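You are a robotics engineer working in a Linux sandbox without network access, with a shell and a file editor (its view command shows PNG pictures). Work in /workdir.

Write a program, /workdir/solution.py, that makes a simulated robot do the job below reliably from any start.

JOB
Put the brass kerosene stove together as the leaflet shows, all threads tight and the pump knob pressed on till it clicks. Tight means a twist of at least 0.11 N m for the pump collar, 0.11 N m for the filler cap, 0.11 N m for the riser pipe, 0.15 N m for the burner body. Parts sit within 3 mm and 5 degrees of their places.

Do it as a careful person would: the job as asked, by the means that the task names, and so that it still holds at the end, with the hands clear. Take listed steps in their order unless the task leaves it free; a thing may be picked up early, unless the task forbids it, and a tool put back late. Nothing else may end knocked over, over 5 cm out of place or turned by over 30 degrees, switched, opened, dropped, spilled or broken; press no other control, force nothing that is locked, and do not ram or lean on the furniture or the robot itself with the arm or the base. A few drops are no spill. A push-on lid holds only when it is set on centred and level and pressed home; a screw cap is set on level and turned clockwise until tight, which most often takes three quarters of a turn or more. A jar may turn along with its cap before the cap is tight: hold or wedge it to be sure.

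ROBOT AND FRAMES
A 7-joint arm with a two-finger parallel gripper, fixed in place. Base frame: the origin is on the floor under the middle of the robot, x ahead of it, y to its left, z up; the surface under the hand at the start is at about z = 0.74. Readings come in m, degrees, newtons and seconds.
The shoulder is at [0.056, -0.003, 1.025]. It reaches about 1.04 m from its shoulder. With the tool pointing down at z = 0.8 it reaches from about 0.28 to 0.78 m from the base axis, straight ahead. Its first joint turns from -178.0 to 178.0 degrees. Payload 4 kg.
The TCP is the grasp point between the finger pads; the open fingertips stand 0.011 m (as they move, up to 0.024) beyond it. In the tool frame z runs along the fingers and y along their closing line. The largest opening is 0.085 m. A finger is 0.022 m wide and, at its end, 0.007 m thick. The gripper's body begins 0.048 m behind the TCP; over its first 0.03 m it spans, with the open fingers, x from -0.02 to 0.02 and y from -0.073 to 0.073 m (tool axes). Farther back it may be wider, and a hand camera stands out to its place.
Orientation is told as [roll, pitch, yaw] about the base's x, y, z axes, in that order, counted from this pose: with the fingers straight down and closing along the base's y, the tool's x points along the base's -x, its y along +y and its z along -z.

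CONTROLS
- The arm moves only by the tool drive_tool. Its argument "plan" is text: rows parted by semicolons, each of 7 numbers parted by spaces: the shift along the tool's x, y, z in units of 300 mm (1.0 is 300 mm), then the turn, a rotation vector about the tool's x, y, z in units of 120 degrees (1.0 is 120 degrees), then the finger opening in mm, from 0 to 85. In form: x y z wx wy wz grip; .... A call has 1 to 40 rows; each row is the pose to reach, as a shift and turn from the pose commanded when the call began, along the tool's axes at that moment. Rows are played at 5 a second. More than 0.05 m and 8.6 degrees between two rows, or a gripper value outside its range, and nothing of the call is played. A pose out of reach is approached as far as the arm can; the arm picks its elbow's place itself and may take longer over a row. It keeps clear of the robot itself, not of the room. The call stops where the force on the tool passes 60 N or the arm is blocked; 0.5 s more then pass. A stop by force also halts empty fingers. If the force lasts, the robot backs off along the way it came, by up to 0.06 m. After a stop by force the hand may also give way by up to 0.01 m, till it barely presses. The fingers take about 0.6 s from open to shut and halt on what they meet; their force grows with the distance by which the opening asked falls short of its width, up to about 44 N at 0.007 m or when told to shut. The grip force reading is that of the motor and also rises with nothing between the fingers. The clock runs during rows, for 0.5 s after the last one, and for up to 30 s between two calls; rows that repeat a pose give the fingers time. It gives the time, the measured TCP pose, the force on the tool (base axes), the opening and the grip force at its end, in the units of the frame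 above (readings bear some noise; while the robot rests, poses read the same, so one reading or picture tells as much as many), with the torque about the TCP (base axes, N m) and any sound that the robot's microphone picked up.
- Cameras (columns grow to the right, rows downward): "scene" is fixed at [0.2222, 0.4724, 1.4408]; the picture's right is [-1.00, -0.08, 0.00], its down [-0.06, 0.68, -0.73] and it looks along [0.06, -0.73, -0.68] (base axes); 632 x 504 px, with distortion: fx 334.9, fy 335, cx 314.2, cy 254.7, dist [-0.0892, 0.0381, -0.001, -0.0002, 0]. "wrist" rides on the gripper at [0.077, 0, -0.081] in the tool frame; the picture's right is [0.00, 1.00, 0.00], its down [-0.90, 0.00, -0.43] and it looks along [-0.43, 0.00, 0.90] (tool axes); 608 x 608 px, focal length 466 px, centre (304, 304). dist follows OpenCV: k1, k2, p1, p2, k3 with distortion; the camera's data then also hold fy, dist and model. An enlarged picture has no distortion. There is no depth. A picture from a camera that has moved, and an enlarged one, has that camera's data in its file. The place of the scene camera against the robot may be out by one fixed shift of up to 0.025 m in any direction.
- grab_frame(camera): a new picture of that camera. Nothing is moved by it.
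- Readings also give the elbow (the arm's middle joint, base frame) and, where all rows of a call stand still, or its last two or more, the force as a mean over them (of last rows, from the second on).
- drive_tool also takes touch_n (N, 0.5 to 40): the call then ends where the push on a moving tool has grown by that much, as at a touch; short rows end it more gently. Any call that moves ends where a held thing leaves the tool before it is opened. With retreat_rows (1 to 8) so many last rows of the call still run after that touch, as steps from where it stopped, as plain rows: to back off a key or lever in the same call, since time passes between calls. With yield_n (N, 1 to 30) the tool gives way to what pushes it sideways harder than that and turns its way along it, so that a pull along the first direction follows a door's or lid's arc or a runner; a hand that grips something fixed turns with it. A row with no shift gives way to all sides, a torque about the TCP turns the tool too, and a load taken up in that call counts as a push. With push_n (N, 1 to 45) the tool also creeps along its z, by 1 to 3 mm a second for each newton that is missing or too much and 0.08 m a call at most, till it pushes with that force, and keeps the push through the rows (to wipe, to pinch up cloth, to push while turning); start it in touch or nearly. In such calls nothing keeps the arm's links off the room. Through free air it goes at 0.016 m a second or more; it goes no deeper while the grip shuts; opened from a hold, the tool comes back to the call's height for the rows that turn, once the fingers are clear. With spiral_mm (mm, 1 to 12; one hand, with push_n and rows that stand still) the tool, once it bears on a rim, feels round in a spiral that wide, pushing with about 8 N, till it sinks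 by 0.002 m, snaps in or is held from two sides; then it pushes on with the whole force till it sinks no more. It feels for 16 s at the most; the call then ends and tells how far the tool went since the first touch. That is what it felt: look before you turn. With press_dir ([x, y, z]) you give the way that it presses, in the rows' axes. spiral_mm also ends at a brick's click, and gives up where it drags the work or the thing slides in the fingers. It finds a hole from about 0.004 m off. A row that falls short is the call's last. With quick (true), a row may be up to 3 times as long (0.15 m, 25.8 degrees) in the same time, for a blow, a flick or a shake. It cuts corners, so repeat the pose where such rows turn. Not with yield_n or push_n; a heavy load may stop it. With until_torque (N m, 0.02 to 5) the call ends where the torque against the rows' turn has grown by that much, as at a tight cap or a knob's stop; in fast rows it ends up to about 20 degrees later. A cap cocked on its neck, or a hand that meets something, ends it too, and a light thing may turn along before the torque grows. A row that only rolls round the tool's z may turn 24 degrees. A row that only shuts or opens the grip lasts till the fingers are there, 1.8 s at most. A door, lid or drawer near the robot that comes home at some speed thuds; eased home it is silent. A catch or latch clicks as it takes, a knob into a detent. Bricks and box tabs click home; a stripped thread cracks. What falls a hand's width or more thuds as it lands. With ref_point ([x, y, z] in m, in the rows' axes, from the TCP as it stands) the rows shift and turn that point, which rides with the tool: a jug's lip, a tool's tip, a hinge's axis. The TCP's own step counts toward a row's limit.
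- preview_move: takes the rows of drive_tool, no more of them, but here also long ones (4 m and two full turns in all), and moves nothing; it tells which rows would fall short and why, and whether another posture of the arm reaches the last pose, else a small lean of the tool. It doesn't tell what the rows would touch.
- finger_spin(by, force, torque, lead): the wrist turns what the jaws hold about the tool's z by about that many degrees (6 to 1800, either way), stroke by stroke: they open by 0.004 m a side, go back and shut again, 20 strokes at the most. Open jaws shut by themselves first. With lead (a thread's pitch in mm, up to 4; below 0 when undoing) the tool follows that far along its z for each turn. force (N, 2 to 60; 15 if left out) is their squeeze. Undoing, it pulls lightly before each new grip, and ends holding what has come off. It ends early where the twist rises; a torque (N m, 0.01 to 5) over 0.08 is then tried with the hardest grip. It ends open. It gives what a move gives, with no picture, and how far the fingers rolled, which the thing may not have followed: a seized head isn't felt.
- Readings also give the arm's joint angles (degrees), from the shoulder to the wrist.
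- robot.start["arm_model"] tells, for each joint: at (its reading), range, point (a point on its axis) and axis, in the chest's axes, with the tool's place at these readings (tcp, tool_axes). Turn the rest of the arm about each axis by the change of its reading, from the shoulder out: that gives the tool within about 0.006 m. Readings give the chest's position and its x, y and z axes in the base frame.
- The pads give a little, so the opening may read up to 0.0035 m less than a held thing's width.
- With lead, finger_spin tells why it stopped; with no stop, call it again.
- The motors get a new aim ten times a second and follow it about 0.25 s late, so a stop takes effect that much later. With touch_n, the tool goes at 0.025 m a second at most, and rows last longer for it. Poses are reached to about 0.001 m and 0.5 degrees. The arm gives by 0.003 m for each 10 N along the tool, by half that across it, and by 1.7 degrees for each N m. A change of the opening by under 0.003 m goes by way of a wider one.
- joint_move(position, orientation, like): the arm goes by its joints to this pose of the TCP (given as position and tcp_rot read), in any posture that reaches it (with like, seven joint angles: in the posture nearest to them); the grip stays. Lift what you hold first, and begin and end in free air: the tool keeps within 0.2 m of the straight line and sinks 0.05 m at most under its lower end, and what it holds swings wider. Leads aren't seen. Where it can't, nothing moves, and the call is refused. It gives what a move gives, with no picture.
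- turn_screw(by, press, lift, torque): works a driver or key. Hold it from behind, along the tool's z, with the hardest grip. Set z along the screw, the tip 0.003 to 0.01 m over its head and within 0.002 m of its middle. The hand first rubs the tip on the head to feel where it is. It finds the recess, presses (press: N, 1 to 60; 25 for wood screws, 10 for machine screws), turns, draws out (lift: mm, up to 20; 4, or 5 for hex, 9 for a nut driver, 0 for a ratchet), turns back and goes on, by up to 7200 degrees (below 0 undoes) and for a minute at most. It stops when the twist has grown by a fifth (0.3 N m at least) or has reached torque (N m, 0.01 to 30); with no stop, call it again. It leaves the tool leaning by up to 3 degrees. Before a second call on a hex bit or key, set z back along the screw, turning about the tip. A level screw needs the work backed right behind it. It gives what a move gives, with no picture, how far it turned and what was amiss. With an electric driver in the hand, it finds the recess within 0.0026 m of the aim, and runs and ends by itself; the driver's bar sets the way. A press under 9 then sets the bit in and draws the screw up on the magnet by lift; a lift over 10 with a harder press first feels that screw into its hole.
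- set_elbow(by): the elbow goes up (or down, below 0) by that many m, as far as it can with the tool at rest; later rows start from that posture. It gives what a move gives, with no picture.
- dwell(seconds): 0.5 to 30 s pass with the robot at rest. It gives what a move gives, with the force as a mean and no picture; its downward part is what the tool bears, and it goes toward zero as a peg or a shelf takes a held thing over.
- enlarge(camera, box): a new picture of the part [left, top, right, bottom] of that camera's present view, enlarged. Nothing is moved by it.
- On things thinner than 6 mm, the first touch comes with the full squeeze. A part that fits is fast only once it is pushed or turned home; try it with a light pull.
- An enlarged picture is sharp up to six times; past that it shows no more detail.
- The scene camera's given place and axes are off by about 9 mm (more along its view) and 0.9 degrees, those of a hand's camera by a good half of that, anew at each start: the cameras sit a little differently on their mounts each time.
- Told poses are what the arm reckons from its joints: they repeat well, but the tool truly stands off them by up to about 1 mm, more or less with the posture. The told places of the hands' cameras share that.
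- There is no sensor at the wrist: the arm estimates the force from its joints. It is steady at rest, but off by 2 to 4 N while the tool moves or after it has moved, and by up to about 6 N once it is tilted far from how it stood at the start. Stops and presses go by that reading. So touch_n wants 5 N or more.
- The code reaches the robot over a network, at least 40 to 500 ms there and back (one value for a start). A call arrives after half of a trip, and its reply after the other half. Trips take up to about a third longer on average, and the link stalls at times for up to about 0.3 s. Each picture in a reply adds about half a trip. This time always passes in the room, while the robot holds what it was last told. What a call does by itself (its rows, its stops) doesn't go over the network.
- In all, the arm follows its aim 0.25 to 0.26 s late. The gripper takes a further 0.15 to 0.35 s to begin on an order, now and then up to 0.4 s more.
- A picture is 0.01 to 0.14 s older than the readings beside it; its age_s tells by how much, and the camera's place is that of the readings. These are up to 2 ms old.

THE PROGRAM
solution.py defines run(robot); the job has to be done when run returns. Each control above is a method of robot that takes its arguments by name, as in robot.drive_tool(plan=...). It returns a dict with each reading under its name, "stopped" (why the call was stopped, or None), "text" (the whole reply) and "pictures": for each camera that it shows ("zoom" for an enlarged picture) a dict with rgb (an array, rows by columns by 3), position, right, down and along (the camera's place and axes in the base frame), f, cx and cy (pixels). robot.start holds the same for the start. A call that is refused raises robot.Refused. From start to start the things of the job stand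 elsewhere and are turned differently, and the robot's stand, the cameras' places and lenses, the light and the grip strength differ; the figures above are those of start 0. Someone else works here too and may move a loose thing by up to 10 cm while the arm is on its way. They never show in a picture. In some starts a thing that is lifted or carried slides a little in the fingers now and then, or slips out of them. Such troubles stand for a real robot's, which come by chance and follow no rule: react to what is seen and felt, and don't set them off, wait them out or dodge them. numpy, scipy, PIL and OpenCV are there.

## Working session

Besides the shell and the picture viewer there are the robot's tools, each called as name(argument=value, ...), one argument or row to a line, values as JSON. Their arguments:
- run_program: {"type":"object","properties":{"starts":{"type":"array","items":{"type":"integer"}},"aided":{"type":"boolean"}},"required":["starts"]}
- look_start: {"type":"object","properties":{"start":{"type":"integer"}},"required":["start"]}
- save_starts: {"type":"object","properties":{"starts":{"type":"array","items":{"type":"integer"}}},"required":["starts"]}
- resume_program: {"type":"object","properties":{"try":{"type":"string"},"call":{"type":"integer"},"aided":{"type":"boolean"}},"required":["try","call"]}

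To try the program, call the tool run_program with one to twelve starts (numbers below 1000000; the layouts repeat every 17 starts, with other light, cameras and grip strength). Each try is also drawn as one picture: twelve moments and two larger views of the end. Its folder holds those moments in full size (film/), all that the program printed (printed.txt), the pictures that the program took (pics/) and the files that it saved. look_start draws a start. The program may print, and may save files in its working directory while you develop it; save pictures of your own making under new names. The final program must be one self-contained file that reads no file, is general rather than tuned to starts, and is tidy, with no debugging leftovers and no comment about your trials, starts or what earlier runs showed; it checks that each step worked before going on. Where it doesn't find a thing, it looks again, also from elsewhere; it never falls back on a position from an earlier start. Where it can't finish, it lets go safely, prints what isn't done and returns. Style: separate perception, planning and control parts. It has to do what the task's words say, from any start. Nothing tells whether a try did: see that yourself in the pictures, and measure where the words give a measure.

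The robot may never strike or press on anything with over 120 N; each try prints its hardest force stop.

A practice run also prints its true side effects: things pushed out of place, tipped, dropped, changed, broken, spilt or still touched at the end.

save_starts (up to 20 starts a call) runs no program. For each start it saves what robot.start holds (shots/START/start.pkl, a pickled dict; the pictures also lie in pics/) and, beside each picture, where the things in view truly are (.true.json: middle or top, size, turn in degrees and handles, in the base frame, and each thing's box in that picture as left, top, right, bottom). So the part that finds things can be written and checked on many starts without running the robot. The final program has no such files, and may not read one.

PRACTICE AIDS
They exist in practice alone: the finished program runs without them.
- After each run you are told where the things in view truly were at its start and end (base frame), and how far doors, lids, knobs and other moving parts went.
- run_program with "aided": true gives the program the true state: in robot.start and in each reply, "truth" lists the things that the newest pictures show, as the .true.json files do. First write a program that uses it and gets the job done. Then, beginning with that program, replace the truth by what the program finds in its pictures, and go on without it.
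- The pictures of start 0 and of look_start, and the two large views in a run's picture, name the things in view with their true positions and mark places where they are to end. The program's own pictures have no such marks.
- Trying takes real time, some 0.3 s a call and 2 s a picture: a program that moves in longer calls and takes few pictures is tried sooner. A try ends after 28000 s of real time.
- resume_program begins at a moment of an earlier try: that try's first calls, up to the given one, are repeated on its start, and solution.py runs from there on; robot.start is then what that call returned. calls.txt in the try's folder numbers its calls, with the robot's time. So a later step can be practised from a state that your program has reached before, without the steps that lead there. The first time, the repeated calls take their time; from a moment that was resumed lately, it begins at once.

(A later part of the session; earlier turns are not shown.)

View /workdir/view/a.png

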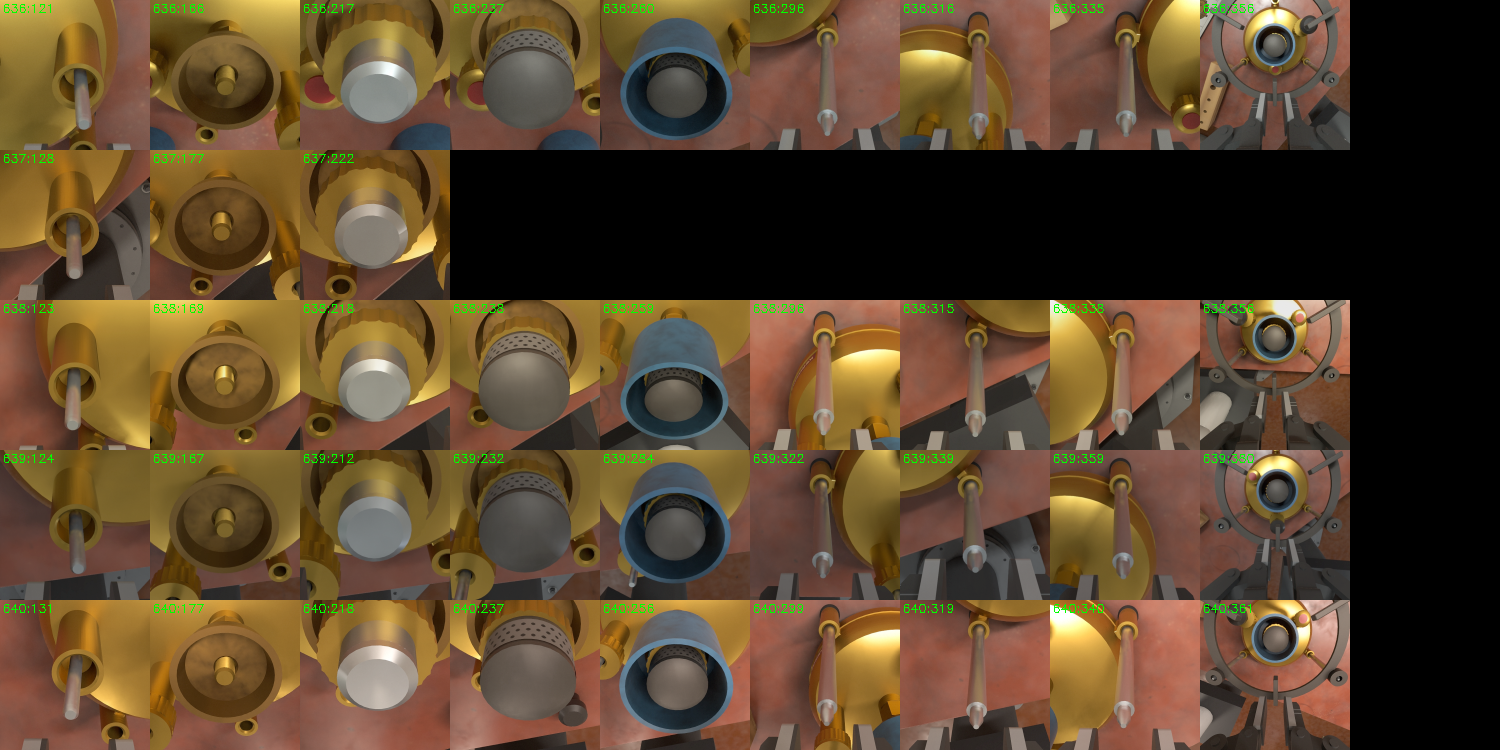

